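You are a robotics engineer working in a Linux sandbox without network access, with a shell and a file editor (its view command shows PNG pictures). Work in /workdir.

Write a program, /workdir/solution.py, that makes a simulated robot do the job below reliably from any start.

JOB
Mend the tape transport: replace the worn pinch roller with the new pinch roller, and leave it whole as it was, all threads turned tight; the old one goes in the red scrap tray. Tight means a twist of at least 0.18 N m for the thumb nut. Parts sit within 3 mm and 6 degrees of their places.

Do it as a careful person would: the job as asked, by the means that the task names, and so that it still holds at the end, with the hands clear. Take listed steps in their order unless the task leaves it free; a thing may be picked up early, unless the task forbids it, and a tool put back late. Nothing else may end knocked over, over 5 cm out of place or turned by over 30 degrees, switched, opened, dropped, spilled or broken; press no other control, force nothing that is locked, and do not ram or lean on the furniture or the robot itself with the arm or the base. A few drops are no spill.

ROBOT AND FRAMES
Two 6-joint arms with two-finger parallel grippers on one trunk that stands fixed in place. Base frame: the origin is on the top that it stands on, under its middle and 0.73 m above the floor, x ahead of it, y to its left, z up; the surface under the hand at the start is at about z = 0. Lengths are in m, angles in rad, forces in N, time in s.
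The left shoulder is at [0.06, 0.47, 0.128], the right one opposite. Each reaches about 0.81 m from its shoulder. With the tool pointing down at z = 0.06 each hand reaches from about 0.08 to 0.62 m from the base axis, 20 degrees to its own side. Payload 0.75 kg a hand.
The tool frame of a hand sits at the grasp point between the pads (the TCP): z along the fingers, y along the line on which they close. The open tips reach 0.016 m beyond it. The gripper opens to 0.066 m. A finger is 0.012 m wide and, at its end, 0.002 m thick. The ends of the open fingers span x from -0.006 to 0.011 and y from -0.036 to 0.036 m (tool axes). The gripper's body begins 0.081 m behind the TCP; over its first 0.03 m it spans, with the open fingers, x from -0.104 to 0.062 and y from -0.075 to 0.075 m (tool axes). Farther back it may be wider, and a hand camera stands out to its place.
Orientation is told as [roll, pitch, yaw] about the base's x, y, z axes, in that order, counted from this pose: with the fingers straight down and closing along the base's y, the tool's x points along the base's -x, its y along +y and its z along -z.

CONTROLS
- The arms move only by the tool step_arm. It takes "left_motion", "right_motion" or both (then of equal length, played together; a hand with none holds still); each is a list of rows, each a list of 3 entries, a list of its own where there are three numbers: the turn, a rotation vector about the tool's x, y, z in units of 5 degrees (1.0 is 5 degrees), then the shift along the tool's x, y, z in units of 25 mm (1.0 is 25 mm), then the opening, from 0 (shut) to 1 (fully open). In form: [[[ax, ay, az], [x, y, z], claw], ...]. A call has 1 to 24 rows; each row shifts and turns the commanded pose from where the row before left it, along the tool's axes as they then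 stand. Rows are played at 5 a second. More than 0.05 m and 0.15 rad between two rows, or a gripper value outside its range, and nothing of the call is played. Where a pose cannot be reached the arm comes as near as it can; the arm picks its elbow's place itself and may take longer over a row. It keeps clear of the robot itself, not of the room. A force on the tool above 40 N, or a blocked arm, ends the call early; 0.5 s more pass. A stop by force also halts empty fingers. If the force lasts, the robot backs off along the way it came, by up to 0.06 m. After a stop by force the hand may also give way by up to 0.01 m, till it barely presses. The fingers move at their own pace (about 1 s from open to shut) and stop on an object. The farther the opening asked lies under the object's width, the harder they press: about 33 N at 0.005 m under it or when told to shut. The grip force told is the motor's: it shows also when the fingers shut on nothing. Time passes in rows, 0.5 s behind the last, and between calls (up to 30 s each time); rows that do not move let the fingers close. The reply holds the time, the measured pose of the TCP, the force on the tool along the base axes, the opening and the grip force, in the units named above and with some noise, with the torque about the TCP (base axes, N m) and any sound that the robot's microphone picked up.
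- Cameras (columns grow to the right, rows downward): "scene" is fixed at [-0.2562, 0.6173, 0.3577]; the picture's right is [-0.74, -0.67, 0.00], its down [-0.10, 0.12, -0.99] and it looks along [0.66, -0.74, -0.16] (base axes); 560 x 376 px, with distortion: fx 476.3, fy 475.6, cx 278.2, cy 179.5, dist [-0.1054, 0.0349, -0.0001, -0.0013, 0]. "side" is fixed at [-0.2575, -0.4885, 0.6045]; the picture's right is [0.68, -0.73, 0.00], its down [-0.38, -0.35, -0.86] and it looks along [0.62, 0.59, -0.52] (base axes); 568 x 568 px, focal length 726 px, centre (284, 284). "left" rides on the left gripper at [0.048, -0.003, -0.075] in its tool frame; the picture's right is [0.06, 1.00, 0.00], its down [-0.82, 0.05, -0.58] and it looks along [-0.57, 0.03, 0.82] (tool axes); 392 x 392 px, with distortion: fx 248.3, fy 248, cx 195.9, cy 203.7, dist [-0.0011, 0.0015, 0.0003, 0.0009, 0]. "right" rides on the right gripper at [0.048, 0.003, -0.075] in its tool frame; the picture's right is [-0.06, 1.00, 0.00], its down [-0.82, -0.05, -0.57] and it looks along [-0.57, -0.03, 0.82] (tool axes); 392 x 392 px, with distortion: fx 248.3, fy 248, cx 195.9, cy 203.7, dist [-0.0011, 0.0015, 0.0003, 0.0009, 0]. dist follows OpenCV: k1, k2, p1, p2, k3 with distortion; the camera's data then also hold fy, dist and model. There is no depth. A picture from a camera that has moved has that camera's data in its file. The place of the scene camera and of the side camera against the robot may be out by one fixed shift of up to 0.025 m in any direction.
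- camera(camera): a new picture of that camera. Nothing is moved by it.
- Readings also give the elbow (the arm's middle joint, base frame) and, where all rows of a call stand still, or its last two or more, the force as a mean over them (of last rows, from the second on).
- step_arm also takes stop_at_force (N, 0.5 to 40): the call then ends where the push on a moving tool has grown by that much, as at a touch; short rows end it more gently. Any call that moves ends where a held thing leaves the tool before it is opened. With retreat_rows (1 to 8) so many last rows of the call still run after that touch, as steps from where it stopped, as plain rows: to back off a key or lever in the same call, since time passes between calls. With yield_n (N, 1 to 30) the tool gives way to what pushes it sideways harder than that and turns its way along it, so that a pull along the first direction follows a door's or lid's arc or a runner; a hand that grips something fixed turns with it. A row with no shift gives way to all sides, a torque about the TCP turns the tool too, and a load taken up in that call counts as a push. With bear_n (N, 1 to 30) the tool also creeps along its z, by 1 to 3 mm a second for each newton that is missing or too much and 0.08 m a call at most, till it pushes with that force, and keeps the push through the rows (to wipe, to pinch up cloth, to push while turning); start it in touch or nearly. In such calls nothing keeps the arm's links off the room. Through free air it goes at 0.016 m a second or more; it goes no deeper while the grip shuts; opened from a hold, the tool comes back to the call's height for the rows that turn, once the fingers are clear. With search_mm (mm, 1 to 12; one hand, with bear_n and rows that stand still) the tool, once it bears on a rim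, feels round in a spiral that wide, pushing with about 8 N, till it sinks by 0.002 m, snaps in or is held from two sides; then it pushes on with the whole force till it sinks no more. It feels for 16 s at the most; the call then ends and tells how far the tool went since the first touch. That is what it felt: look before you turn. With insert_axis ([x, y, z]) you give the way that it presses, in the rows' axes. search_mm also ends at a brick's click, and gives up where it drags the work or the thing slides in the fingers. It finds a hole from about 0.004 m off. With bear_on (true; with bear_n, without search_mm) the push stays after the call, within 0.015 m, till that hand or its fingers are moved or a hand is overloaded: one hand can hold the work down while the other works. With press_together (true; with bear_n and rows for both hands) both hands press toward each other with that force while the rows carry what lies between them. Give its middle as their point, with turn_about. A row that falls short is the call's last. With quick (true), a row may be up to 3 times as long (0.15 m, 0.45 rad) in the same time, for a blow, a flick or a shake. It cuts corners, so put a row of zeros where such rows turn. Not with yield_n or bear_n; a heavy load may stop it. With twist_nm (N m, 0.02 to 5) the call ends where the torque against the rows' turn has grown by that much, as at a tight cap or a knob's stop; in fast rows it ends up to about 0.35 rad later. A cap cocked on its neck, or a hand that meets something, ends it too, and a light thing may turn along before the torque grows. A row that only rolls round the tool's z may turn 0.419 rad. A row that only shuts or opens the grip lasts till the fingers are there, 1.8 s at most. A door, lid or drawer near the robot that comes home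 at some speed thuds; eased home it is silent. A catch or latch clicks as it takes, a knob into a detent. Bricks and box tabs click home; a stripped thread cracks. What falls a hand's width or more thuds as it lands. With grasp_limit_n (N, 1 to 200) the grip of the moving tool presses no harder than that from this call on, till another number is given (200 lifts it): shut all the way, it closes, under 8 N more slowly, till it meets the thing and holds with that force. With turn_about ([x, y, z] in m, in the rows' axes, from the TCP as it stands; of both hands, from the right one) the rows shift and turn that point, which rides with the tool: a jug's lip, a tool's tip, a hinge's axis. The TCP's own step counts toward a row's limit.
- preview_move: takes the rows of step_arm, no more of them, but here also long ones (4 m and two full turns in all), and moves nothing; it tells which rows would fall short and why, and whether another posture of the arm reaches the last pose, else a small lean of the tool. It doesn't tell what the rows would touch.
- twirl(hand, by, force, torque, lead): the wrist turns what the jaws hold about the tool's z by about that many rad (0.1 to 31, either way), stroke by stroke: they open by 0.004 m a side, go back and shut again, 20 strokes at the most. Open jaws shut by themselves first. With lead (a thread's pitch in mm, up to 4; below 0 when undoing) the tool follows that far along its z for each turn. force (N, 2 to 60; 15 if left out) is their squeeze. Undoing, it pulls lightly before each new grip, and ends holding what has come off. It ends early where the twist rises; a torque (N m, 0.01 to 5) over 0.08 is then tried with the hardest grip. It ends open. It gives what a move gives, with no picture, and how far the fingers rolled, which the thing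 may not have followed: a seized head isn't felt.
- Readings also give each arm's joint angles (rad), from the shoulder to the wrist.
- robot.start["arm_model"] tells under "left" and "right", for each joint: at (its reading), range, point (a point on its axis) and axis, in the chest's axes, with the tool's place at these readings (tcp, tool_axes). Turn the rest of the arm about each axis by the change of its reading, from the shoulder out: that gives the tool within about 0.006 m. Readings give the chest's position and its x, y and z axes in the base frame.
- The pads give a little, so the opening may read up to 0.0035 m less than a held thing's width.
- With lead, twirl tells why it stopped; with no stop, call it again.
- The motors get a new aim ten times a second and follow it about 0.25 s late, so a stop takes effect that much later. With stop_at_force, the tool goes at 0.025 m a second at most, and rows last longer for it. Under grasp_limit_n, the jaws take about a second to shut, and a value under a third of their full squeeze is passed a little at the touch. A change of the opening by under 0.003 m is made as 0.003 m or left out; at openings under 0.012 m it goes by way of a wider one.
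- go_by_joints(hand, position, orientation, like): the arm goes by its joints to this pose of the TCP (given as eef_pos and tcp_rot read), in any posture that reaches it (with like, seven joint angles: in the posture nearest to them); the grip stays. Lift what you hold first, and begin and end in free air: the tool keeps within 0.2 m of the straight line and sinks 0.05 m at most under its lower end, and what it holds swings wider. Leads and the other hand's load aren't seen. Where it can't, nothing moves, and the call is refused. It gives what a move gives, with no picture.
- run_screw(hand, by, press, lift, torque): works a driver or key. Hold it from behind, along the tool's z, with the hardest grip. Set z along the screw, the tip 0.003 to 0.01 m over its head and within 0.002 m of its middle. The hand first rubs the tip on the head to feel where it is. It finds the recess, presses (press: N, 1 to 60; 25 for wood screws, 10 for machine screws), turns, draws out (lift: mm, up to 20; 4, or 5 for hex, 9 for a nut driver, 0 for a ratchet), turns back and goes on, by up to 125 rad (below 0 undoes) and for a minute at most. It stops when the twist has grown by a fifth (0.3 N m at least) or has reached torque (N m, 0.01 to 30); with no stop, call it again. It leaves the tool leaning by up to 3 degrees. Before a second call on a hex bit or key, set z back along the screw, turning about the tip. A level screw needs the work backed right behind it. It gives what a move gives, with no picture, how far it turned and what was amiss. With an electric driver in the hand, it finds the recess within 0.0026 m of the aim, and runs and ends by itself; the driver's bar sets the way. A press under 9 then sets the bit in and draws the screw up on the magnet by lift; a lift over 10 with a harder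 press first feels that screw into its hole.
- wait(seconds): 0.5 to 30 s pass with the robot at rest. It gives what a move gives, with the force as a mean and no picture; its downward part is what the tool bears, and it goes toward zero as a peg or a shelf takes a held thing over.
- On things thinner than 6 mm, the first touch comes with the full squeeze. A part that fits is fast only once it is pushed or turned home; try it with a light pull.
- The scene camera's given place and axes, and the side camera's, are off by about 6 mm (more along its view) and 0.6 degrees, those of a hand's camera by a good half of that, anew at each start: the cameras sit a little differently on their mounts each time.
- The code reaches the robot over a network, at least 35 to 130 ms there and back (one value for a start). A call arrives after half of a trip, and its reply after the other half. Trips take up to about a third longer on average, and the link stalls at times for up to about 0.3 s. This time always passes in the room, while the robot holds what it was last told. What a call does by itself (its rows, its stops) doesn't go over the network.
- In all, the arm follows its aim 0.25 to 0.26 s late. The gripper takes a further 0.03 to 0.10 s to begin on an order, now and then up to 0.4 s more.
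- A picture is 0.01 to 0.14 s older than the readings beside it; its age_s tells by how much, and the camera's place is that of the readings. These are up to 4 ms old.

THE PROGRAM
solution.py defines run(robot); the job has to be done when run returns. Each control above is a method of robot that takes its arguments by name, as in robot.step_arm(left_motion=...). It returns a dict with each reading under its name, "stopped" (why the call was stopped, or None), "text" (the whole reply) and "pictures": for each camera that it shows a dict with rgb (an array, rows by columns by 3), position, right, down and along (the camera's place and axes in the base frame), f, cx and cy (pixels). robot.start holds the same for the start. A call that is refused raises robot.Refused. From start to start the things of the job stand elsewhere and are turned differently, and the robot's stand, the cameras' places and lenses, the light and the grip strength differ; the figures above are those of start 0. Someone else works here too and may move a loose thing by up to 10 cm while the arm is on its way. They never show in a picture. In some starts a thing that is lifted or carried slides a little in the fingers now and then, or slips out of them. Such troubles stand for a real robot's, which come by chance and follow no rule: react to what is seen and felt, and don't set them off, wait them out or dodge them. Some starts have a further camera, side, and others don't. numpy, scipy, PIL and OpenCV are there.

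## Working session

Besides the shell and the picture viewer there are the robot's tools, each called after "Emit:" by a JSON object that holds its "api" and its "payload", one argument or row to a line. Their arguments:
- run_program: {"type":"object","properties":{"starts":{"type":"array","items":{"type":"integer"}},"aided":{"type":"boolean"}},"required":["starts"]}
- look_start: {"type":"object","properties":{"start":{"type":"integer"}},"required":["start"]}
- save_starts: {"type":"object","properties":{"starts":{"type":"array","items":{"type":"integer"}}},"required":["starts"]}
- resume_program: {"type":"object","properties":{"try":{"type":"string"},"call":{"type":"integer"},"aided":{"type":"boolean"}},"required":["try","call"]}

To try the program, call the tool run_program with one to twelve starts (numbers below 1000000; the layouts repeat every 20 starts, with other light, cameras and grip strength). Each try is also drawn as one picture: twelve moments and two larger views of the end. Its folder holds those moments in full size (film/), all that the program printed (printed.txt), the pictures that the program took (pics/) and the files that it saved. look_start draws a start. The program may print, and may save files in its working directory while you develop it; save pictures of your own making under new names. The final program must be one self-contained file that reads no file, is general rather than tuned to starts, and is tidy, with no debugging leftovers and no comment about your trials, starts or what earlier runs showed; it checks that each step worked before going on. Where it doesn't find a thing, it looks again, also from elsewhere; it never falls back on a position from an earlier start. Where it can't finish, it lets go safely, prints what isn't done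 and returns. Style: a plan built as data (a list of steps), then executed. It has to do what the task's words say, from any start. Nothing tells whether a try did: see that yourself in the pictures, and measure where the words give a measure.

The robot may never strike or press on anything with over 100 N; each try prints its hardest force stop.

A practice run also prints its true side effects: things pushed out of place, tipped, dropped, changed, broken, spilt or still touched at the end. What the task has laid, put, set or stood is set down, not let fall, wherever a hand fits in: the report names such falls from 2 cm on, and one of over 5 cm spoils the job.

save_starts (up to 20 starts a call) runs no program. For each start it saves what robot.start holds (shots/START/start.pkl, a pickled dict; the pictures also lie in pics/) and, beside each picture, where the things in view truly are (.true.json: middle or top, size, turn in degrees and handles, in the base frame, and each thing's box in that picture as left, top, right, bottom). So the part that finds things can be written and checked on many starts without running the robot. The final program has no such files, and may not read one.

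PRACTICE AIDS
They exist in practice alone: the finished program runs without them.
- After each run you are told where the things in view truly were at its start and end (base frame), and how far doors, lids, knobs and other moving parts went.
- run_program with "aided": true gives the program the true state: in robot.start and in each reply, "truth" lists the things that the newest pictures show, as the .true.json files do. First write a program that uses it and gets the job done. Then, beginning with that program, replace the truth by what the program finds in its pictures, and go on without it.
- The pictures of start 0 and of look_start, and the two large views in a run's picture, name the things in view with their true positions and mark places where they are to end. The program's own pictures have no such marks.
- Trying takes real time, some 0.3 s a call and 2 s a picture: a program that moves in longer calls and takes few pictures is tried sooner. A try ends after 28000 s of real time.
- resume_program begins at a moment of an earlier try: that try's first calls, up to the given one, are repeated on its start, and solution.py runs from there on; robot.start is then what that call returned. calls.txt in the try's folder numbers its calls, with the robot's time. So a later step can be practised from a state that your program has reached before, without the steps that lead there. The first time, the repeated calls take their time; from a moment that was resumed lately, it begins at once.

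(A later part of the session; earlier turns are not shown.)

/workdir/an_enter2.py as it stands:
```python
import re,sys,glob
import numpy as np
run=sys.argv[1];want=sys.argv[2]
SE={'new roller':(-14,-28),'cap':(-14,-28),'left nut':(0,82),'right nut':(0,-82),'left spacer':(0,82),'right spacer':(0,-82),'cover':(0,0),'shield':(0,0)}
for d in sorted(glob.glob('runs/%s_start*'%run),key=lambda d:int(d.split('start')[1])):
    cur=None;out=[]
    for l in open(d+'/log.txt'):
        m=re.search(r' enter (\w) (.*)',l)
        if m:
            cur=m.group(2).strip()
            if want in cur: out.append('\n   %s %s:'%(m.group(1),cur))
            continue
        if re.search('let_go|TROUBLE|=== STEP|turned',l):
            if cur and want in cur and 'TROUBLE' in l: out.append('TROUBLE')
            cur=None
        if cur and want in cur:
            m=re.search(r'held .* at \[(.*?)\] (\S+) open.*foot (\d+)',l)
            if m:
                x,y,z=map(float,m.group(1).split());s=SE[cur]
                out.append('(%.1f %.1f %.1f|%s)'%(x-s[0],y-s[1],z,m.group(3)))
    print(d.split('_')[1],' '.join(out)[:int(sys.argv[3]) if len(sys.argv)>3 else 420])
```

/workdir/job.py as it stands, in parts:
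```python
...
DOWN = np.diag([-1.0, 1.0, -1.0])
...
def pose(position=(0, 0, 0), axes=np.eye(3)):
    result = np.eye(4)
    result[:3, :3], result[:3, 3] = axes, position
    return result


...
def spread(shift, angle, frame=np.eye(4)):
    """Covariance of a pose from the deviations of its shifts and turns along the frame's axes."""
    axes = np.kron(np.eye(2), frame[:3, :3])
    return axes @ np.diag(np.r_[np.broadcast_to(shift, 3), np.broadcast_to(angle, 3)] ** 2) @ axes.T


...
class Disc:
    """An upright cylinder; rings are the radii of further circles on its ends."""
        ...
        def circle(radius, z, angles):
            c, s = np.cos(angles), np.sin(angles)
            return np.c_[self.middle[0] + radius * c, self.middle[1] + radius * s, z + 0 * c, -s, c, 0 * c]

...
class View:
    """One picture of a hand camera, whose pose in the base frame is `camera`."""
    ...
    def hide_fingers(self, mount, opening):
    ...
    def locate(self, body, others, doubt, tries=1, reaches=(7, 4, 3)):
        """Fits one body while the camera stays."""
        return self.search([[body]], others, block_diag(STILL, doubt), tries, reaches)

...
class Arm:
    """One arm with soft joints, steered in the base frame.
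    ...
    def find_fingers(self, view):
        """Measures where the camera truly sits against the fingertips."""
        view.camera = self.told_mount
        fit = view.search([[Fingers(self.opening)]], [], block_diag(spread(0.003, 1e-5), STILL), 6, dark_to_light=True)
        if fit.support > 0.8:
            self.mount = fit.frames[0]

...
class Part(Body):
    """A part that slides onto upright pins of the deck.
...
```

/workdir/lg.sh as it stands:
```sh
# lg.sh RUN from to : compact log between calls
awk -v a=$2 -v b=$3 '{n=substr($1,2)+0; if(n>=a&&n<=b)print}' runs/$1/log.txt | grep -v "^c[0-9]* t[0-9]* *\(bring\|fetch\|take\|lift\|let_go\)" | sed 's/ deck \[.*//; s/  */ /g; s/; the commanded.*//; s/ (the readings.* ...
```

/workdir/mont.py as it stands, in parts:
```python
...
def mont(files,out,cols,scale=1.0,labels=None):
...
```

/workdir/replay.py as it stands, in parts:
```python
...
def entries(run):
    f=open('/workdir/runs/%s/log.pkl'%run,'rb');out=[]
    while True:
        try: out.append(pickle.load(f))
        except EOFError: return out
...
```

```bash
cd /workdir; cat replay.py pic.py viewfit.py dump.py t_data.py t_v2.py mont.py ed.py; ls -la runs/012_start0 runs/013_start16 data | grep -v state_
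```

```text
"""feeds a logged run through the code that made it. from replay import *; go(run, state, first, last, call)"""
import sys,os,pickle,importlib.util,numpy as np
def entries(run):
    f=open('/workdir/runs/%s/log.pkl'%run,'rb');out=[]
    while True:
        try: out.append(pickle.load(f))
        except EOFError: return out
def use(run):
    spec=importlib.util.spec_from_file_location('job','/workdir/runs/%s/job_used.py'%run);m=importlib.util.module_from_spec(spec);sys.modules['job']=m;spec.loader.exec_module(m);return m
class End(BaseException): pass
class Replay:
    class Refused(Exception): pass
    def __init__(s,run): s.E=entries(run);s.start=s.E[0][2];s.i=0
    def __getattr__(s,n):
        if n.startswith('__'): raise AttributeError(n)
        def f(**k):
            s.i+=1
            if s.i>=len(s.E): raise End()
            assert s.E[s.i][0]==n,(s.i,n,s.E[s.i][0]);s.args=k;return s.E[s.i][2]
        return f
def go(run,*a,**k):
    import harness;os.makedirs('/tmp/rp',exist_ok=True);os.chdir('/tmp/rp')
    try: harness.main(Replay(run),*a,**k)
    except End: pass
    os.chdir('/workdir')
"python3 pic.py RUN first_call cols scale crop(x0,y0,x1,y1 or -) calls..."
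import sys,cv2,numpy as np
from replay import entries
from mont import mont
run,first,cols,k,crop=sys.argv[1],int(sys.argv[2]),int(sys.argv[3]),float(sys.argv[4]),sys.argv[5]
E=entries(run);ims=[];lab=[]
for c in sys.argv[6:]:
    i=int(c)-first
    while E[i][0]!='camera': i-=1
    im=E[i][2]['pictures'][E[i][1]['camera']]['rgb'][::-1,::-1,::-1]
    if crop!='-': x0,y0,x1,y1=map(int,crop.split(','));im=im[y0:y1,x0:x1]
    ims.append(np.uint8(255*(im/255.)**.75));lab.append(str(i+first))
mont(ims,'v/a.png',cols,k,lab)
"""python3 viewfit.py RUN calls... : replays a run and draws the scene fits (and locate fits) at these camera calls; keeps (view, world copy) in /tmp/vf_RUN_call.pkl"""
import sys,os,pickle,copy,cv2,numpy as np
import replay
def grab(run,calls):
    job=replay.use(run);import harness
    E=replay.entries(run)
    import glob
    sts=sorted((pickle.load(open(f,'rb'))[0],int(f[-6:-4])) for f in glob.glob('/workdir/runs/%s/state_*.pkl'%run))
    got={}
    old=job.World.look
    def look(self,arm):
        rs={k:a.robot for k,a in self.arms.items()}
        n=harness.L.n+1
        if n in calls:
            for a in self.arms.values(): a.robot=None
            before=copy.deepcopy(self)
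            for k,a in self.arms.items(): a.robot=rs[k]
        v=old(self,arm)
        if n in calls:
            got[n]=(before,arm.side,E[n][2],v,self.fit_scene(v,arm,1))
            if n==goal[0]: raise replay.End()
        return v
    job.World.look=look
    goal=[0];installed=[0]
    oi=harness.install
    def inst():
        if not installed[0]: oi();installed[0]=1
    harness.install=inst
    for c in sorted(calls):
        if c in got: continue
        n0,i=max(s for s in sts if s[0]<c);goal[0]=c
        r=replay.Replay(run);r.i=n0
        os.makedirs('/tmp/rp',exist_ok=True);os.chdir('/tmp/rp')
        try: harness.main(r,run,i,99)
        except replay.End: pass
        os.chdir('/workdir')
    return got
def draw(view,fits,k=1):
    im=np.uint8(255*(view.rgb[...,::-1]/255.)**.75);im=cv2.resize(im,None,fx=k,fy=k,interpolation=cv2.INTER_CUBIC)
    for f in fits:
        for u,g in zip(f.pixels,f.hits): cv2.circle(im,tuple(np.round((u+.5)*k-.5).astype(int).tolist()),2,(0,255,0) if g else (0,0,255),-1)
    return cv2.rotate(im,cv2.ROTATE_180)
if __name__=='__main__':
    run=sys.argv[1];calls=list(map(int,sys.argv[2:]));got=grab(run,calls)
    for c in calls: cv2.imwrite('/tmp/vf_%s_%d.png'%(run,c),draw(got[c][3],[got[c][4]]))
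"python3 dump.py RUN : replays a run, writes data/RUN.pkl = list of looks with beliefs and truth"
import sys,os,pickle,numpy as np,replay
run=sys.argv[1];job=replay.use(run);import harness
out=[];old=job.Job.look;oi=harness.install
def name(c): return None if c is None else getattr(c,'name',None) or c.side
def state(W): return {b.name:(name(b.carrier),b.frame.copy(),getattr(b,'untouched',None)) for b in [W.board,W.deck,W.tray,*W.parts.values()]}
def look(self,arm):
    before=state(self.world);pic=[]
    try: v=old(self,arm)
    except job.Trouble: raise
    L=harness.L;r=L.robot.E[L.n][2]
    out.append(dict(run=run,n=L.n,side=arm.side,camera=v.camera.copy(),opening=arm.opening,mount=arm.mount.copy(),tool=arm.frame.copy(),before=before,after=state(self.world),truth=r.get('truth'),picture=r['pictures'][arm.side]))
    return v
job.Job.look=look
replay.go(run)
pickle.dump(out,open('/workdir/data/%s.pkl'%run,'wb'));print(run,len(out))
"offline tests of the vision on data/*.pkl"
import sys,glob,pickle,numpy as np,time
sys.path.insert(0,'/workdir')
import job
from job import *
from harness import TRUE
np.set_printoptions(precision=1,suppress=True,linewidth=200)
class R: start=pickle.load(open('/workdir/shots/0/start.pkl','rb'))
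def setup(d,key='after'):
    arms={s:Arm(R,s,[]) for s in('left','right')};W=World(arms)
    class H:
        def __init__(s,f): s.frame=f
    B={b.name:b for b in [W.board,W.deck,W.tray,*W.parts.values()]}
    hand_=H(d['tool']);W.arms={'left':hand_,'right':hand_}
    for n,(c,f,u) in d[key].items():
        B[n].carrier=None;B[n].local=f
        if u is not None: B[n].untouched=u
    for n,(c,f,u) in d[key].items():
        if c: B[n].put(f,B.get(c,hand_))
    v=View(d['picture']);v.camera=d['camera'];v.hide_fingers(d['mount'],d['opening'])
    v.board_colour=v.colour(carry(W.board.frame,W.board.top_points((0.3,0.5,0.7,0.9))),W.bodies()[1:])
    return W,v,hand_
def truth(d,body,frame=None):
    frame=body.frame if frame is None else frame
    c=[t for t in d['truth'] or [] if t['name']==TRUE.get(body.name) and 'centre' in t]
    return min(c,key=lambda t:norm(np.array(t['centre'])-frame[:3,3])) if c else None
def looks(pat='013*'):
    for f in sorted(glob.glob('/workdir/data/%s.pkl'%pat)):
        for d in pickle.load(open(f,'rb')): yield d
"refit_held / refit / scene / gap on recorded looks"
from t_data import *
mode=sys.argv[1];pat=sys.argv[2] if len(sys.argv)>2 else '013*';S={}
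old=View.locate
def loc(self,*a,**k):
    global last;last=old(self,*a,**k);return last
View.locate=loc
for d in looks(pat):
    if mode=='held':
        held=[n for n,(c,f,u) in d['before'].items() if c in('left','right')]
        if not held: continue
        W,v,h=setup(d);p=W.parts[held[0]]
        if p.carrier is not h: continue
        was=p.frame.copy();p.local=inv(h.frame)@d['before'][p.name][1] if 0 else p.local@pose((.001,0,.001))
        rider=any(q.carrier is p for q in W.parts.values())
        ok=W.refit_held(v,h,p);e=inv(h.frame)[:3,:3]@(p.frame-was)[:3,3]*1e3
        k=(p.name.split()[-1] if 'roller' not in p.name else p.name)+' rider'*rider
        S.setdefault(k,[]).append((ok,last.support,len(last.hits),e[0],e[2]))
        if not ok or norm(e)>3: print(d['run'],d['n'],k,ok,'%.2f/%d'%(last.support,len(last.hits)),e,flush=True)
    if mode=='scene':
        W,v,h=setup(d)
        whole=[W.deck]+[p for p in W.parts.values() if p.carrier is W.deck and p.untouched];others=[b for b in W.bodies()[1:] if b not in whole]
        f=v.search([[W.board],whole],others,block_diag(spread(.001,.004),STILL,spread(.0005,.002)),1)
        od=f.hits[f.owners==2]
        S.setdefault('scene',[]).append((W.convincing(f),f.support,len(f.hits),od.mean() if len(od)>=30 else 1,0))
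        if W.misses_deck(f) or (not W.convincing(f) and len(f.hits)>=30): print(d['run'],d['n'],'sup %.2f/%d deck %d/%d'%(f.support,len(f.hits),od.sum(),len(od)),flush=True)
np.set_printoptions(precision=2)
for k,l in S.items():
    A=np.array(l,float);print(k,len(A),'ok',A[:,0].mean().round(2),*[np.percentile(A[:,i],[0,5,50,95,100]) for i in(1,2,3,4)])
import sys,cv2,numpy as np
def mont(files,out,cols,scale=1.0,labels=None):
    ims=[cv2.imread(f) if isinstance(f,str) else f for f in files]
    ims=[cv2.resize(i,None,fx=scale,fy=scale,interpolation=cv2.INTER_CUBIC if scale>1 else cv2.INTER_AREA) for i in ims]
    h=max(i.shape[0] for i in ims);w=max(i.shape[1] for i in ims)
    rows=(len(ims)+cols-1)//cols
    M=np.zeros((rows*h,cols*w,3),np.uint8)
    for k,i in enumerate(ims):
        r,c=divmod(k,cols);M[r*h:r*h+i.shape[0],c*w:c*w+i.shape[1]]=i
        lab=labels[k] if labels else (files[k][-28:] if isinstance(files[k],str) else str(k))
        cv2.putText(M,lab,(c*w+3,r*h+14),0,0.45,(0,255,255),1)
    cv2.imwrite(out,M)
if __name__=='__main__':
    mont(sys.argv[4:],sys.argv[1],int(sys.argv[2]),float(sys.argv[3]))
def edit(p,*pairs):
    p='/workdir/src/'+p if '/' not in p else p
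    s=open(p).read()
    for a,b in pairs:
        assert s.count(a)==1,(s.count(a),a)
        s=s.replace(a,b)
    open(p,'w').write(s)
def cut(p,a,b,new):
    p='/workdir/src/'+p;s=open(p).read();i=s.index(a);j=s.index(b,i+1) if b else len(s)
    open(p,'w').write(s[:i]+new+s[j:])
data:
total 49440
drwxr-xr-x  2 agent agent     4096 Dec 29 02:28 .
drwxr-xr-x 11 agent agent     4096 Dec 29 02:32 ..
-rw-r--r--  1 agent agent 38431639 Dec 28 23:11 013_start11.pkl
-rw-r--r--  1 agent agent 12185361 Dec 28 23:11 013_start16.pkl

runs/012_start0:
total 27116
drwxr-xr-x  2 agent agent     4096 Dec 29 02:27 .
drwxr-xr-x 45 agent agent     4096 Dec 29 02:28 ..
-rw-r--r--  1 agent agent     7399 Jan  1  1970 calls.txt
-rw-r--r--  1 agent agent  1249726 Jan  1  1970 film.png
-rw-r--r--  1 agent agent    74562 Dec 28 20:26 job_used.py
-rw-r--r--  1 agent agent 21000298 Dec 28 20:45 log.pkl
-rw-r--r--  1 agent agent    13749 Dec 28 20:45 log.txt
-rw-r--r--  1 agent agent        5 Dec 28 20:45 printed.txt
-rw-r--r--  1 agent agent      119 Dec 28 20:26 solution.py

runs/013_start16:
total 19108
drwxr-xr-x  2 agent agent     4096 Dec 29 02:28 .
drwxr-xr-x 45 agent agent     4096 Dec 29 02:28 ..
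-rw-r--r--  1 agent agent     2042 Jan  1  1970 calls.txt
-rw-r--r--  1 agent agent  1227417 Jan  1  1970 film.png
-rw-r--r--  1 agent agent    75952 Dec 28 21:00 job_used.py
-rw-r--r--  1 agent agent 15441778 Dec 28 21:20 log.pkl
-rw-r--r--  1 agent agent     8854 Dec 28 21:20 log.txt
-rw-r--r--  1 agent agent      890 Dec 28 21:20 printed.txt
-rw-r--r--  1 agent agent       97 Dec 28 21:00 solution.py
```

```bash
cd /workdir; for w in shield cover nut spacer; do python3 an_enter2.py 014 $w 330 | grep -v '^start' | sed 's/|[0-9]*)/)/g' | cut -c1-200; done
```

```text
   L shield: (-1.2 -0.3 138.2) (2.0 0.4 124.6) (2.3 -2.4 122.2) (1.0 -0.3 125.7) (-0.4 0.1 114.2) (-0.8 -0.4 99.3) (-0.8 -0.1 82.9)
   L shield: (-1.8 0.5 139.6) (-0.8 0.2 123.7) (-0.5 0.3 113.8) (-0.4 -0.7 98.6) (-0.0 0.2 82.6)
   L shield: (-0.6 3.8 139.6) (0.1 -1.4 124.9) (0.1 1.4 108.6) (0.1 -0.1 91.2) (0.1 -0.5 81.0)
   L shield: (-0.4 0.3 146.8) (0.6 -0.2 116.3) (0.5 0.7 125.6) (1.5 -0.3 117.9) (1.0 -0.9 124.8) (1.7 -1.3 116.9) (2.7 -1.5 126.1) (2.7 -1.0 121.8) (0.0 1.2 126.3) (0.4 -0.6 114.6) (0.6 -0.4 100.5) (0
   L shield: (1.1 0.3 144.2) (1.6 -1.1 121.9) (2.3 -1.3 121.6) (2.6 -1.3 125.3) (1.9 -2.6 121.9) (3.6 -0.8 125.5) (3.4 -1.2 121.9) (0.5 -0.1 126.7) (0.2 -0.4 114.2) (0.9 -0.4 108.4) (0.9 -0.4 108.5) (
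   L shield: (-1.8 0.1 139.4) (1.2 -0.9 124.9) (3.2 -3.1 122.0) (1.0 -1.2 124.3) (0.3 -0.7 115.1) (0.7 -1.4 100.2) (0.8 -0.5 85.1) (0.8 -0.2 81.2)
   L shield: (-1.9 2.1 139.4) (0.3 0.5 126.1) (-0.1 0.8 115.4) (-0.2 0.6 98.7) (-0.1 0.8 84.3) (-0.1 0.2 80.9)
   L shield: (0.6 1.1 137.8) (0.6 1.0 125.6) (0.4 0.2 112.2) (-0.4 -0.6 98.2) (0.4 0.4 82.7)
   L shield: (0.3 -0.2 138.7) (-0.7 -0.9 125.4) (0.6 0.8 112.9) (0.5 -0.1 97.7) (0.1 0.2 81.0)
   L shield: (-1.1 -2.1 145.8) (-0.1 0.1 120.8) (-1.1 0.5 113.0) (-0.7 0.1 97.9) (-0.6 0.6 83.3) (-0.6 0.9 81.4)
   L cover: (1.6 0.5 137.0) (0.9 0.3 126.3) (-0.8 0.7 111.5) (-0.6 0.3 99.1)
   L cover: (-0.7 1.4 135.8) (-0.5 0.5 124.5) (-0.0 -0.0 112.0) (0.0 -0.2 99.1)
   L cover: (-0.0 2.4 135.3) (2.0 -1.5 123.8) (0.8 -0.4 114.0) (0.6 0.3 99.1)
   L cover: (1.3 -0.0 140.4) (1.3 1.6 124.6) (0.4 0.8 115.6) (-0.5 0.5 101.8)
   L cover: (3.7 0.8 138.6) (0.4 0.0 122.7) (0.4 0.1 112.4) (0.6 -0.3 99.0)
   L cover: (0.9 1.4 137.9) (0.2 -0.8 125.7) (1.1 -1.0 121.6) (0.8 -1.0 125.4) (-0.1 0.1 113.4) (0.2 -0.6 99.0)
   L cover: (-2.4 1.1 139.4) (1.8 1.8 126.3) (0.2 -0.1 112.9) (0.2 0.7 99.0)
   L cover: (-1.2 0.7 131.9) (0.2 0.3 122.5) (1.5 -1.0 121.8) (1.2 0.6 125.1) (0.9 -2.5 122.3) (3.6 0.2 126.3) (2.4 -0.4 122.2) (0.8 1.3 125.3) (-0.1 -0.2 114.4) (0.4 -0.4 99.1)
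   L cover: (3.0 -0.5 134.9) (-1.4 -0.2 122.6) (-0.1 0.5 110.6) (-0.2 0.3 99.0)
   L cover: (1.0 1.0 136.6) (-1.4 0.6 124.4) (-1.8 0.7 116.8) (0.1 -0.5 126.6) (-0.3 -0.2 114.3) (0.1 0.3 99.5)
   L right nut: (0.5 1.3 140.3) (0.4 -0.1 128.5) (0.2 0.5 117.6) 
   L left nut: (0.7 0.4 138.9) (0.0 0.0 124.7) (-0.3 0.6 116.9)
   L right nut: (-1.5 -1.1 140.2) (-0.3 -0.3 125.5) (0.6 -0.1 118.4) 
   L left nut: (-1.8 0.1 136.7) (0.3 -0.1 125.3) (0.5 0.3 117.2)
   L right nut: (2.1 0.2 139.6) (-0.5 -1.2 125.6) (-1.2 0.4 117.1) 
   L left nut: (1.1 -0.6 139.9) (0.9 0.7 123.8) (2.4 0.8 122.1) (1.2 1.6 124.8) (0.3 -0.1 117.2)
   L right nut: (0.5 -1.9 142.7) (0.6 -0.1 125.6) (0.6 0.3 117.0) 
   L left nut: (-0.6 0.0 141.8) (0.6 -0.8 125.5) (0.3 -1.9 121.5) (0.1 -1.2 125.1) (1.4 -1.4 121.4) TROUBLE 
   L left nut: (0.2 -0.6 142.6) (0.3 -1.4 124.6) (-0.1 0.7 116.4)
   L right nut: (1.1 -1.0 140.2) (-0.9 -0.3 127.2) (-0.0 0.6 117.0) 
   L left nut: (-0.5 0.5 140.7) (-0.5 -1.1 124.7) (0.0 0.7 117.0)
   L right nut: (-1.4 -0.3 142.6) (-0.5 0.4 122.1) (-0.5 0.2 117.3) 
   L left nut: (-0.6 1.3 139.8) (-0.7 -0.9 125.1) (0.3 0.5 117.0)
   L right nut: (-0.8 -1.6 143.1) (1.0 2.0 122.1) (1.0 0.0 116.9) 
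   L left nut: (-0.5 -0.8 139.0) (-0.9 -0.1 125.8) (0.8 0.2 116.3)
   L right nut: (0.5 -0.5 140.4) (0.7 -0.8 128.2) (-0.3 -0.6 117.5) 
   L left nut: (-0.3 -0.7 140.4) (-1.0 -0.2 123.2) (0.7 0.1 116.8)
   L right nut: (1.8 1.7 138.2) (0.2 -0.2 125.4) (0.9 -0.3 121.8) (0.9 -0.9 128.0) (1.9 -2.1 122.5) (2.2 -1.3 126.6) (-0.2 0.6 117.5) 
   L left nut: (0.0 -0.1 139.4) (0.9 0.5 125.5) (0.1 0.5 117.2)
   L right nut: (-0.4 0.9 142.1) (0.9 -0.5 125.8) (-0.3 -2.3 122.3) (0.4 -0.2 122.9) (0.4 -0.2 117.1) 
   L left nut: (2.6 2.0 141.4) (-1.6 -0.4 124.5) (-1.0 -1.2 121.9) (-0.8 -0.4 125.4) (0.2 0.0 116.9)
   L right spacer: (-0.1 -0.2 141.6) (-0.2 1.0 130.4) (-0.5 1.1 121.0) (-0.4 -0.5 125.2) (0.2 0.4 114.7) (0.8 0.1 98.5) (0.5 -0.2 84.4) 
   L left spacer: (0.2 0.0 138.4) (0.1 0.0 125.1) (0.6 -0.2 114.6) (0.5 -0.3 99.6) (0.6 -0.5 84.3)
   L right spacer: (0.7 1.1 140.0) (0.8 0.6 119.5) (-0.3 -1.0 120.2) (0.1 0.3 127.1) (0.8 0.1 113.6) (0.7 0.2 98.8) (-0.0 -0.1 84.5) 
   L left spacer: (-1.8 0.7 138.5) (0.3 -0.6 125.3) (0.5 0.7 113.5) (0.9 0.3 97.1) (-0.0 0.2 84.2)
   L right spacer: (2.0 -0.1 137.9) (-3.1 -1.3 125.6) (-0.3 0.2 126.1) (-0.4 0.0 121.3) (-0.3 0.8 126.6) (1.2 -0.1 111.1) (0.5 0.0 102.1) (0.8 0.4 84.7) 
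   L left spacer: (-2.2 -0.7 140.5) (1.5 -0.7 124.1) (-0.1 -2.3 121.7) (-1.2 -0.1 124.1) (-1.4 1.6 121.6) (1.4 -0.5 125.4|12
   L right spacer: (0.7 -1.2 141.8) (-0.6 -1.5 126.2) (1.1 1.3 112.9) (0.3 0.1 99.2) (0.6 0.5 84.7) 
   L left spacer: (0.6 -1.1 141.9) (-0.6 1.1 122.0) (1.1 1.1 115.9) (1.9 0.0 102.9) (1.9 0.2 90.9) (1.4 0.3 85.1)
   L right spacer: (0.3 -1.4 139.9) (-0.5 -0.4 125.7) (0.4 0.3 116.3) (0.2 0.2 99.0) (0.6 0.3 84.9) 
   L left spacer: (-1.4 -0.4 139.3) (-0.2 -1.8 125.1) (0.5 -0.7 113.8) (0.6 -0.5 98.3) (0.8 -0.4 84.4)
   L right spacer: (-0.9 0.5 144.5) (0.8 0.5 126.2) (-0.4 0.3 120.7) (-0.1 0.8 123.5) (0.3 -0.2 115.9) (0.8 -0.2 101.5) (0.5 -0.1 87.7) 
   L left spacer: (-0.3 -0.5 139.3) (0.2 0.2 125.2) (0.4 0.4 113.5) (0.5 0.0 99.4) (0.4 0.2 85.0)
   L right spacer: (-1.7 0.3 139.2) (-0.2 0.8 124.0) (0.8 0.7 111.2) (0.5 0.3 92.7) (1.0 -0.4 84.8) 
   L left spacer: (-1.7 -0.1 140.8) (0.0 1.4 124.4) (0.6 0.0 112.9) (0.8 0.0 98.2) (0.9 0.0 84.9)
   L right spacer: (-1.3 -0.8 141.2) (-0.3 0.3 126.5) (2.6 -2.7 121.9) (1.3 -1.7 125.4) (0.9 0.5 117.7) (1.5 0.1 102.5) (0.8 -0.5 87.1) 
   L left spacer: (-1.7 -0.3 140.2) (0.8 -1.6 122.4) (1.2 0.0 116.1) (1.5 -0.2 107.0) (1.6 -0.4 93.5) (1.6 -0.5 84.4)
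   L right spacer: (2.6 0.9 140.6) (-1.2 0.1 127.1) (0.2 0.6 116.1) (0.3 0.2 101.0) (0.3 0.2 85.5) 
   L left spacer: (-0.6 0.5 140.4) (-0.1 0.1 122.0) (0.5 -1.1 120.5) (-0.3 -0.4 125.2) (0.4 0.4 113.4) (0.5 0.1 96.5) (0.3 -0.4 84.1)
   L right spacer: (1.8 0.6 139.5) (-0.2 -1.5 126.1) (-0.5 0.7 120.6) (-0.2 -0.3 122.8) (1.0 -0.6 113.1) (1.3 -0.7 99.6) (0.9 -0.5 85.0) 
   L left spacer: (-0.7 -0.4 140.3) (-1.3 -1.2 125.9) (0.5 -0.5 114.2) (0.3 -0.4 99.2) (0.6 -0.4 85.1)
```

```bash
cd /workdir; grep -n "cap" runs/012_start0/log.txt | cut -c1-170 | head -60
```

```text
3:c203 t319  === STEP 11 pull_off worn roller cap
31:c233 t353  spot L cap
33:c235 t355   accept cap True [(0.8, 41)] [198.8 -11.6  25.6] (194 -12 foot 25 yaw -88 tilt 0)
87:c287 t425  === STEP 13 put_on cap
88:c287 t425  bring cap .
89:c287 t425   spot L cap
91:c289 t429    accept cap True [(0.9, 46)] [197.4 -11.9  25.7] (194 -12 foot 25 yaw -88 tilt 0)
92:c289 t429   take L cap
93:c289 t429    surround L cap 0.0025
95:c291 t431     accept cap True [(1.0, 38)] [197.7 -12.1  25.4] (194 -12 foot 25 yaw -88 tilt 0)
97:c299 t438    close_on L cap
100:c300 t439    lift L cap False
102:c302 t441     held cap True sup 0.97/32 local [ 1.2  0.2 22.5] tilt 1.0 at [-136.9 -102.1   46.4] 0.6 open 22.6 (194 -12 foot 49 yaw -89 tilt 0)
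103:c302 t441  enter L cap 0.006
105:c304 t446   held cap True sup 0.94/31 local [ 1.3  0.3 22. ] tilt 1.0 at [-15.1 -28.1  91.8] 1.1 open 22.6 (315 65 foot 93 yaw -104 tilt 1)
107:c306 t448   held cap True sup 0.97/31 local [ 1.6  0.3 21. ] tilt 1.1 at [-16.6 -28.1  76.6] 0.5 open 22.6 (314 64 foot 77 yaw -104 tilt 0)
109:c312 t452   held cap True sup 0.97/31 local [ 1.7  0.3 20.8] tilt 1.1 at [-13.5 -28.   73.8] 0.4 open 22.6 (317 65 foot 74 yaw -103 tilt 0)
112:c319 t459   held cap True sup 0.97/31 local [ 1.7  0.3 20.9] tilt 1.1 at [-12.3 -31.8  70.3] 0.8 open 22.6 (318 61 foot 71 yaw -104 tilt 1)
114:c321 t460   held cap True sup 0.90/31 local [ 1.7  0.4 20.8] tilt 1.1 at [-10.  -34.5  81.3] 1.1 open 22.6 (321 58 foot 82 yaw -104 tilt 1)
116:c323 t462   held cap True sup 1.00/31 local [ 1.7  0.4 20.8] tilt 1.1 at [-14.2 -27.9  77.1] 0.4 open 22.6 (317 65 foot 77 yaw -104 tilt 1)
119:c325 t465   held cap True sup 1.00/31 local [ 1.6  0.4 20.9] tilt 1.1 at [-14.  -28.   68.8] 0.5 open 22.6 (317 65 foot 69 yaw -103 tilt 1)
121:c326 t466  let_go L cap tape transport
123:c328 t469  check_seated L cap 0.008
125:c329 t469   gap cap 0.9 sup 0.94/51 (317 64 foot 66 yaw -103 tilt 0)
126:c329 t469  === STEP 14 push_home cap
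127:c329 t469  press L cap 30
136:c339 t481  check_seated L cap 0.0015
138:c340 t481   gap cap -0.2 sup 0.82/51 (317 64 foot 65 yaw -104 tilt 0)
```

```bash
cd /workdir; mkdir -p v; python3 pic.py 012_start0 199 3 2.5 106,100,286,260 289 291 302 312 329 340
```

```text
(no output)
```

View /workdir/v/a.png

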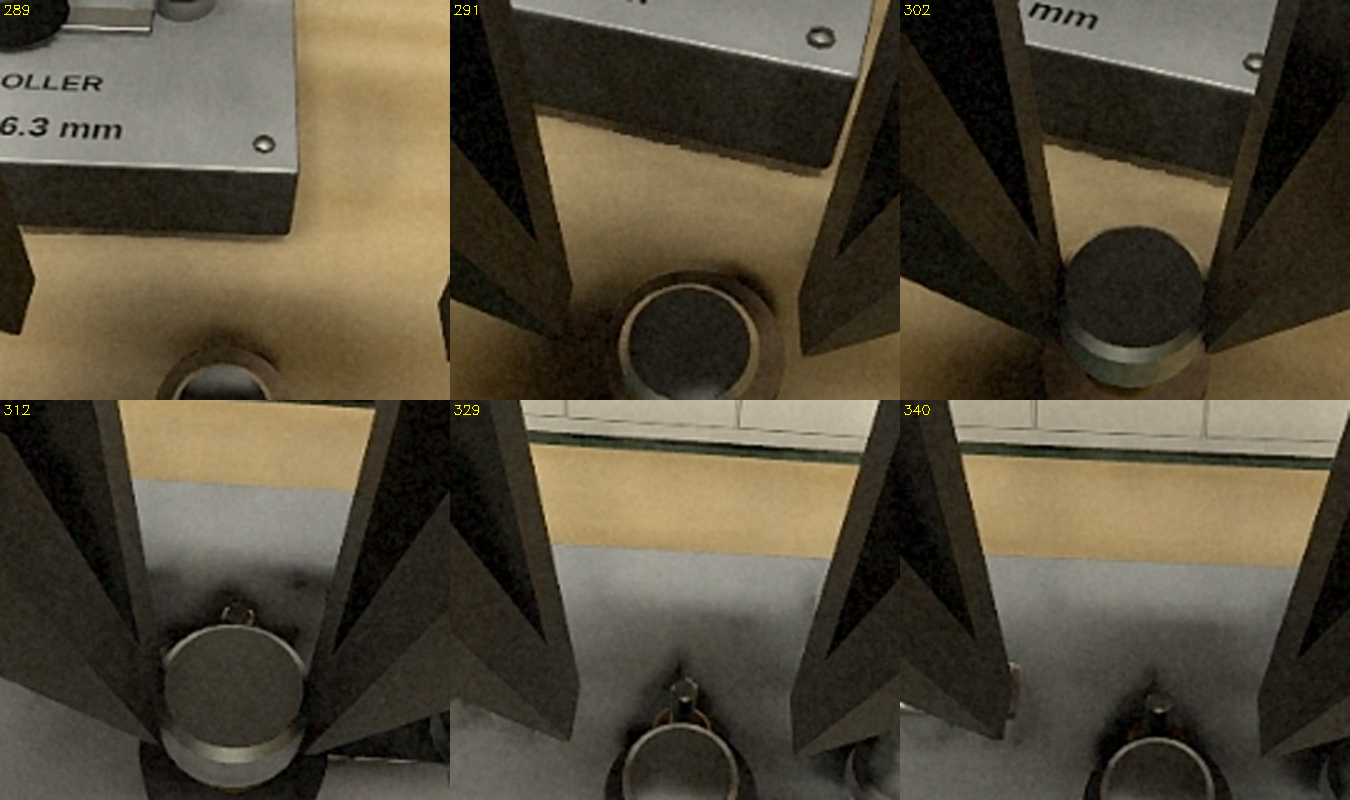

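```bash
cd /workdir; cat > t_cap.py <<'EOF'
import sys,pickle,numpy as np,cv2
sys.path.insert(0,'/workdir')
from replay import entries
from job import *
from mont import mont
np.set_printoptions(precision=2,suppress=True,linewidth=200)
E=entries('012_start0');F=199
class R: start=pickle.load(open('/workdir/shots/0/start.pkl','rb'))
arm=Arm(R,'left',[])
def view(c): return View(E[c-F][2]['pictures']['left'])
arm.opening=.0659;v=view(289);arm.find_fingers(v);print(arm.mount[:3,3]*1e3,arm.told_mount[:3,3]*1e3)
def mk(r1,h1,h): return Part("cap",[Disc(0,0,0.012,0,h1),Disc(0,0,r1,h1,h)],None,(0,0,0),[],.023)
ims=[]
for c in (302,304,306,312,319,325):
    v=view(c);v.camera=arm.mount;v.hide_fingers(arm.mount,.0226)
    res=[]
    for dims in ((.0105,.0093,.011),(.0108,.0093,.011),(.0108,.009,.011),(.0105,.009,.011),(.0102,.009,.011),(.0105,.0085,.011)):
        p=mk(*dims);p.local=pose((.0015,0.0002,.021),DOWN)
        f=v.locate(p,[],spread((.0015,.0003,.0015),(.004,.01,.001)),12);res.append(f)
        print(c,np.array(dims)*1e3,'%.2f/%d'%(f.support,len(f.hits)),f.frames[1][:3,3]*1e3) if c in(302,312) or len(res)==1 else 0
    f=res[0];k=6
    im=np.uint8(255*(v.rgb[...,::-1]/255.)**.6);im=cv2.resize(im,None,fx=k,fy=k,interpolation=cv2.INTER_CUBIC)
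    for u,g in zip(f.pixels,f.hits): cv2.circle(im,tuple(np.round((u+.5)*k-.5).astype(int).tolist()),2,(0,255,0) if g else (0,0,255),-1)
    ims.append(cv2.rotate(im,cv2.ROTATE_180)[180*k:262*k,160*k:240*k])
mont(ims,'v/a.png',3,1,list('abcdef'))
EOF
OMP_NUM_THREADS=1 python3 t_cap.py
```

```text
[ 47.9   -1.12 -73.3 ] [ 48.22  -2.93 -74.19]
302 [10.5  9.3 11. ] 0.92/51 [ 1.61  0.18 20.67]
302 [10.8  9.3 11. ] 0.96/51 [ 1.34  0.19 21.29]
302 [10.8  9.  11. ] 0.96/51 [ 1.32  0.19 21.2 ]
302 [10.5  9.  11. ] 0.96/51 [ 1.61  0.18 20.55]
302 [10.2  9.  11. ] 0.94/51 [ 1.94  0.18 19.81]
302 [10.5  8.5 11. ] 0.83/60 [ 1.46  0.21 20.59]
304 [10.5  9.3 11. ] 0.98/50 [ 1.79  0.2  20.29]
306 [10.5  9.3 11. ] 0.96/50 [ 1.77  0.2  20.35]
312 [10.5  9.3 11. ] 0.98/50 [ 1.82  0.21 20.24]
312 [10.8  9.3 11. ] 0.96/50 [ 1.96  0.23 19.65]
312 [10.8  9.  11. ] 0.96/50 [ 2.01  0.22 19.4 ]
312 [10.5  9.  11. ] 0.98/51 [ 1.76  0.2  20.34]
312 [10.2  9.  11. ] 0.96/51 [ 2.05  0.19 19.68]
312 [10.5  8.5 11. ] 0.80/60 [ 1.6   0.19 20.62]
319 [10.5  9.3 11. ] 0.98/50 [ 1.71  0.2  20.38]
325 [10.5  9.3 11. ] 0.98/50 [ 1.78  0.19 20.26]
```

View /workdir/v/a.png

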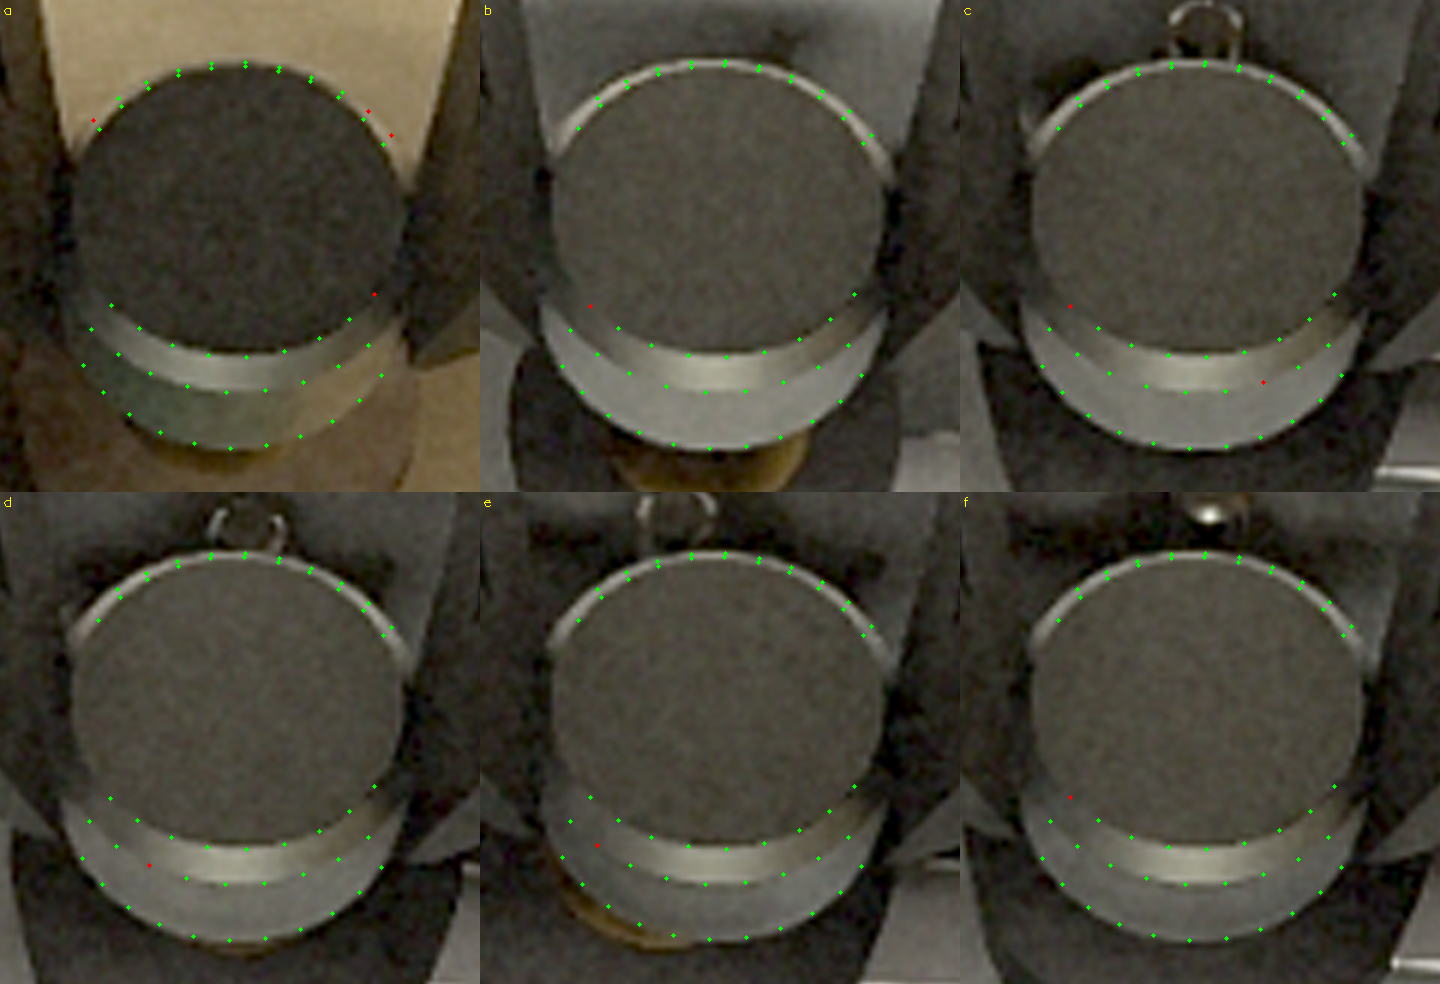

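```bash
cd /workdir; for s in 4 5 7 9 10 11 12 13 14 15 19; do echo "-- $s"; awk '/=== STEP 13/,/=== STEP 14/' runs/014_start$s/log.txt | grep -A1 "held cap\|close_on\|accept cap" | grep "held cap\|touch.*open 2[23]\|accept cap" | sed 's/ deck \[.*//; s/  */ /g; s/^c[0-9]* t[0-9]* //; s/ F .*//; s/ yaw.*tilt/ t/; s/held cap True//; s/touch True//; s/ open [0-9.]*//; s/ up 1.00//; s/accept cap True/acc/' | awk '/acc/{a=$0;next} {if(a){print a;a=""} print}' | head -7 | cut -c1-120; done
```

```text
-- 4
acc [(0.88, 70)] [207.2 -3.9 25. ] board (207 -2 foot 25 t 0)
 tool [-124.1 -91.1 43.6]
 sup 0.96/52 local [ 3.4 0.3 19.2] tilt 0.2 at [-127.8 -90.5 50.4] 0.3 (207 -1 foot 51 t 0)
 sup 0.98/52 local [ 3.6 0.3 18.8] tilt 0.2 at [-14. -27.5 89. ] 0.4 (321 61 foot 89 t 0)
 tool [-12.9 -30. 92.3]
 sup 0.96/52 local [ 3.6 0.3 18.8] tilt 0.3 at [-16.5 -29.3 73.9] 0.3 (319 60 foot 73 t 0)
 tool [-10.5 -28.8 84.5]
-- 5
acc [(0.9, 72)] [202.8 9.1 24.4] board (206 11 foot 25 t 0)
 tool [-125.6 -179.4 44.9]
 sup 0.90/52 local [ 2.7 0.2 20.6] tilt 0.5 at [-128.3 -177.8 48.9] 0.5 (206 12 foot 50 t 0)
 sup 0.94/52 local [ 2.7 0.3 21.1] tilt 0.8 at [-15.4 -27.9 85.8] 1.3 (319 162 foot 87 t 1)
 tool [-12.6 -28. 96.2]
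 sup 0.94/52 local [ 2.7 0.3 21. ] tilt 1.1 at [-15.1 -27.7 74.9] 0.2 (320 162 foot 76 t 1)
 tool [-12.8 -27.3 91.1]
-- 7
acc [(0.96, 77)] [210.8 1.2 24.6] board (209 0 foot 25 t 0)
 tool [-122.2 -89.2 44.1]
 sup 0.98/52 local [ 3.3 -0. 19.6] tilt 0.8 at [-126.7 -88. 50.3] 0.5 (207 2 foot 51 t 0)
 sup 0.94/52 local [ 3.4 0. 19.4] tilt 0.8 at [-15.1 -28.2 89. ] 0.6 (320 62 foot 89 t 0)
 tool [-10.6 -28.1 92.6]
 sup 1.00/52 local [ 3.7 0. 18.5] tilt 0.8 at [-14.1 -27.8 74.1] 0.3 (321 62 foot 73 t 1)
 tool [-10.8 -28.4 84.9]
-- 9
acc [(0.84, 67)] [215.2 -0.5 25.1] board (211 -1 foot 25 t 0)
 tool [-116.6 -93.2 44.4]
 sup 0.92/49 local [ 3.6 0.1 19.9] tilt 0.6 at [-120.3 -92.7 48.9] 0.5 (211 0 foot 49 t 0)
 sup 0.98/49 local [ 3.3 0.2 21. ] tilt 1.0 at [-14.5 -28.6 89.8] 0.9 (318 62 foot 90 t 1)
 tool [-13.8 -30.4 95.8]
 sup 0.96/51 local [ 3.1 0.2 21.8] tilt 1.5 at [-16.6 -30.5 74.4] 0.6 (316 60 foot 76 t 1)
 sup 0.94/52 local [ 3.2 0.2 21.9] tilt 1.7 at [-13.9 -27.9 73.8] 0.9 (319 62 foot 75 t 1)
-- 10
acc [(0.94, 75)] [212.2 -2. 24.3] board (208 -2 foot 25 t 0)
 tool [-122.8 -93.3 43.2]
 sup 0.98/49 local [ 3.3 -0. 19. ] tilt 0.7 at [-126.5 -92.5 49.1] 0.4 (208 -2 foot 50 t 0)
 sup 0.98/49 local [ 3.5 0. 18.5] tilt 0.8 at [-14.6 -28.3 88.8] 0.7 (321 61 foot 89 t 0)
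 tool [-11. -28.8 92.3]
 sup 0.96/48 local [ 4.3 -0. 16.5] tilt 0.7 at [-14.9 -28.7 75.7] 0.2 (321 61 foot 73 t 0)
 tool [-10.4 -28.3 84.5]
-- 11
acc [(0.94, 75)] [210.7 -1.8 25.3] board (210 -1 foot 25 t 0)
 tool [-121.4 -191.6 45.1]
 sup 1.00/51 local [ 3. 0.2 20.7] tilt 0.7 at [-124. -190.8 49.8] 0.6 (211 -1 foot 50 t 0)
 sup 0.92/51 local [ 3.2 0.3 20.2] tilt 0.8 at [-14.3 -27.6 88.6] 0.9 (320 162 foot 89 t 1)
 tool [-11.3 -28. 94.1]
 sup 1.00/51 local [ 3.3 0.3 19.8] tilt 0.8 at [-14.9 -27.6 74.2] 0.1 (320 162 foot 74 t 0)
 tool [-10.5 -27.8 85.4]
-- 12
acc [(0.96, 77)] [204.3 2.3 24.6] board (208 1 foot 25 t 0)
 tool [-121.7 -90.3 43. ]
 sup 0.94/52 local [ 2.9 0.2 19.2] tilt 0.4 at [-123.1 -88.6 48.1] 0.3 (209 3 foot 49 t 0)
 sup 0.94/52 local [ 2.6 0.2 20.2] tilt 0.8 at [-12.3 -26.9 89.4] 0.8 (320 63 foot 91 t 0)
 tool [-15.7 -29.3 92.5]
 sup 0.94/52 local [ 2.6 0.2 20.4] tilt 1.1 at [-17.5 -29.1 72. ] 0.6 (315 61 foot 74 t 1)
 sup 0.94/52 local [ 2.7 0.2 20.4] tilt 1.4 at [-14.1 -27.1 74.8] 0.7 (319 63 foot 76 t 1)
-- 13
acc [(0.88, 59)] [205.5 1.8 24.3] board (207 1 foot 25 t 0)
 tool [-127.2 -92.9 42.9]
 sup 0.96/49 local [ 3.3 0.1 18.3] tilt 0.6 at [-128.3 -90.9 50.7] 0.6 (206 0 foot 51 t 0)
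 sup 0.94/49 local [ 3.2 0.2 19. ] tilt 1.1 at [-13.2 -27. 85.7] 0.5 (321 63 foot 87 t 0)
 tool [-12.8 -25.6 90.8]
 sup 0.90/49 local [ 4.5 0.2 15.2] tilt 0.9 at [-16.8 -25.4 75.3] 0.6 (319 65 foot 73 t 1)
 sup 0.92/49 local [ 4.7 0.1 14.8] tilt 0.9 at [-14.7 -28. 72.2] 0.5 (321 62 foot 69 t 0)
-- 14
acc [(0.93, 74)] [208.6 2.2 24. ] board (210 2 foot 25 t 0)
 tool [-118.1 -91. 44.5]
 sup 0.92/52 local [ 3.2 0.1 19.8] tilt 0.4 at [-120.7 -93.5 50.9] 0.6 (210 0 foot 52 t 0)
 sup 0.96/52 local [ 3.2 0. 20.1] tilt 0.4 at [-13.5 -27.8 86.8] 0.7 (319 63 foot 87 t 0)
 tool [-12.9 -27.8 94.8]
 sup 0.92/52 local [ 3.1 0.1 20.3] tilt 0.5 at [-16. -28.1 73.8] 0.2 (317 63 foot 74 t 0)
 tool [-11.2 -25.2 90.8]
-- 15
acc [(0.94, 75)] [207.5 0.5 24.1] board (210 1 foot 25 t 0)
 tool [-121.4 -89.5 45.8]
 sup 0.98/51 local [ 3.5 -0. 21.2] tilt 0.4 at [-123.5 -91.9 52.9] 0.7 (211 -2 foot 54 t 1)
 sup 0.98/51 local [ 3.6 -0. 20.8] tilt 0.4 at [-15.6 -27.8 87.6] 0.3 (319 62 foot 87 t 0)
 tool [-10.4 -28.4 94.7]
 sup 0.94/51 local [ 3.7 -0. 20.6] tilt 0.4 at [-14.2 -28.5 73.8] 0.3 (321 61 foot 73 t 0)
 tool [ -8.3 -30.7 91.8]
-- 19
acc [(0.91, 73)] [209.5 -3.1 25.5] board (207 -1 foot 25 t 0)
 tool [-121.5 -92.7 42.9]
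 sup 0.98/52 local [ 3.3 0.1 19.5] tilt 0.4 at [-123. -93.2 48.2] 0.2 (208 -1 foot 50 t 0)
 sup 1.00/52 local [ 3.3 0.1 19.7] tilt 0.9 at [-16. -27.9 89.2] 0.6 (317 63 foot 91 t 0)
 tool [-10.9 -28. 92.8]
 sup 0.98/52 local [ 3.6 0.1 19.2] tilt 1.1 at [-14.2 -28. 73.8] 0.5 (319 63 foot 75 t 1)
 tool [-10.6 -27.5 84. ]
```

```bash
cd /workdir; for f in runs/01[34]_start*/log.txt; do grep -B7 "slipped out\|fingers lost\|not seen in the fingers" $f | grep "TROUBLE\|held\|close_on\|!!" | sed "s/ deck \[.*//; s/  */ /g; s/^/$(echo $f | cut -d/ -f2) /" | cut -c1-175; done; echo; grep -h -A12 "slipped out" runs/013_start7/log.txt | grep accept | cut -c1-170
```

```text
013_start11 c61 t116 TROUBLE the fingers lost the left nut
013_start11 c75 t139 TROUBLE the fingers lost the left nut
013_start18 c678 t945 !! stopped in row 22 (right hand): the held thing left the tool; the commanded pose is now the measured one
013_start18 c678 t945 TROUBLE the fingers lost the right nut
013_start3 c686 t990 TROUBLE the fingers lost the left nut
013_start7 c648 t834 close_on R right nut
013_start7 c650 t837 !! stopped in row 6 (right hand): the held thing left the tool; the commanded pose is now the measured one
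013_start7 c650 t837 TROUBLE the right nut slipped out of the fingers
013_start7 c764 t1003 TROUBLE the fingers lost the right nut
013_start7 c807 t1053 held left nut True sup 1.00/47 local [ 4.3 0.1 20. ] tilt 0.3 at [-69.8 332. 34.1] 0.6 open 26.9 (210 389 foot 33 yaw -76 tilt 1)
013_start7 c808 t1055 !! stopped in row 6 (left hand): the held thing left the tool; the commanded pose is now the measured one
013_start7 c808 t1055 TROUBLE the left nut slipped out of the fingers
014_start11 c286 t459 close_on L new roller
014_start11 c289 t462 held new roller False sup 0.69/70 local [ 3.7 0.1 20.5] tilt 0.8 at [-197.9 -189.4 24.3] 0.6 open 31.9 (138 0 foot 23 yaw 106 tilt 1)
014_start11 c289 t462 TROUBLE the new roller is not seen in the fingers
014_start4 c679 t949 close_on L left nut
014_start4 c681 t952 !! stopped in row 6 (left hand): the held thing left the tool; the commanded pose is now the measured one
014_start4 c681 t952 TROUBLE the left nut slipped out of the fingers
014_start7 c701 t962 close_on L left nut
014_start7 c703 t966 !! stopped in row 7 (left hand): the held thing left the tool; the commanded pose is now the measured one
014_start7 c703 t966 TROUBLE the left nut slipped out of the fingers

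c655 t845    accept right nut True [(0.97, 67)] [ 208.3 -211.     7.8] (206 -213 foot 9 yaw 174 tilt 0) col 0.22 -0.98 -1.93
c657 t846     accept right nut True [(0.94, 65)] [ 208.2 -211.     8. ] (206 -213 foot 9 yaw 174 tilt 0) col 0.29 -0.88 -2.11
c813 t1061    accept left nut False [(0.0, 0)] [206.7 389.7   8. ] (203 433 foot -1 yaw 102 tilt 159) col
c813 t1061    accept left nut False [(0.0, 0)] [206.7 389.7   8. ] (203 433 foot -1 yaw 102 tilt 159) col
c813 t1061    accept left nut False [(0.65, 36), (0.51, 22), (0.42, 30)] [206.7 389.7   8. ] (203 433 foot -1 yaw 102 tilt 159) col
c815 t1063     accept left nut True [(0.89, 63), (0.69, 44), (0.37, 22)] [198.6 429.6   5.3] (203 433 foot -1 yaw 102 tilt 159) col 0.41 -0.98 -2.01
```

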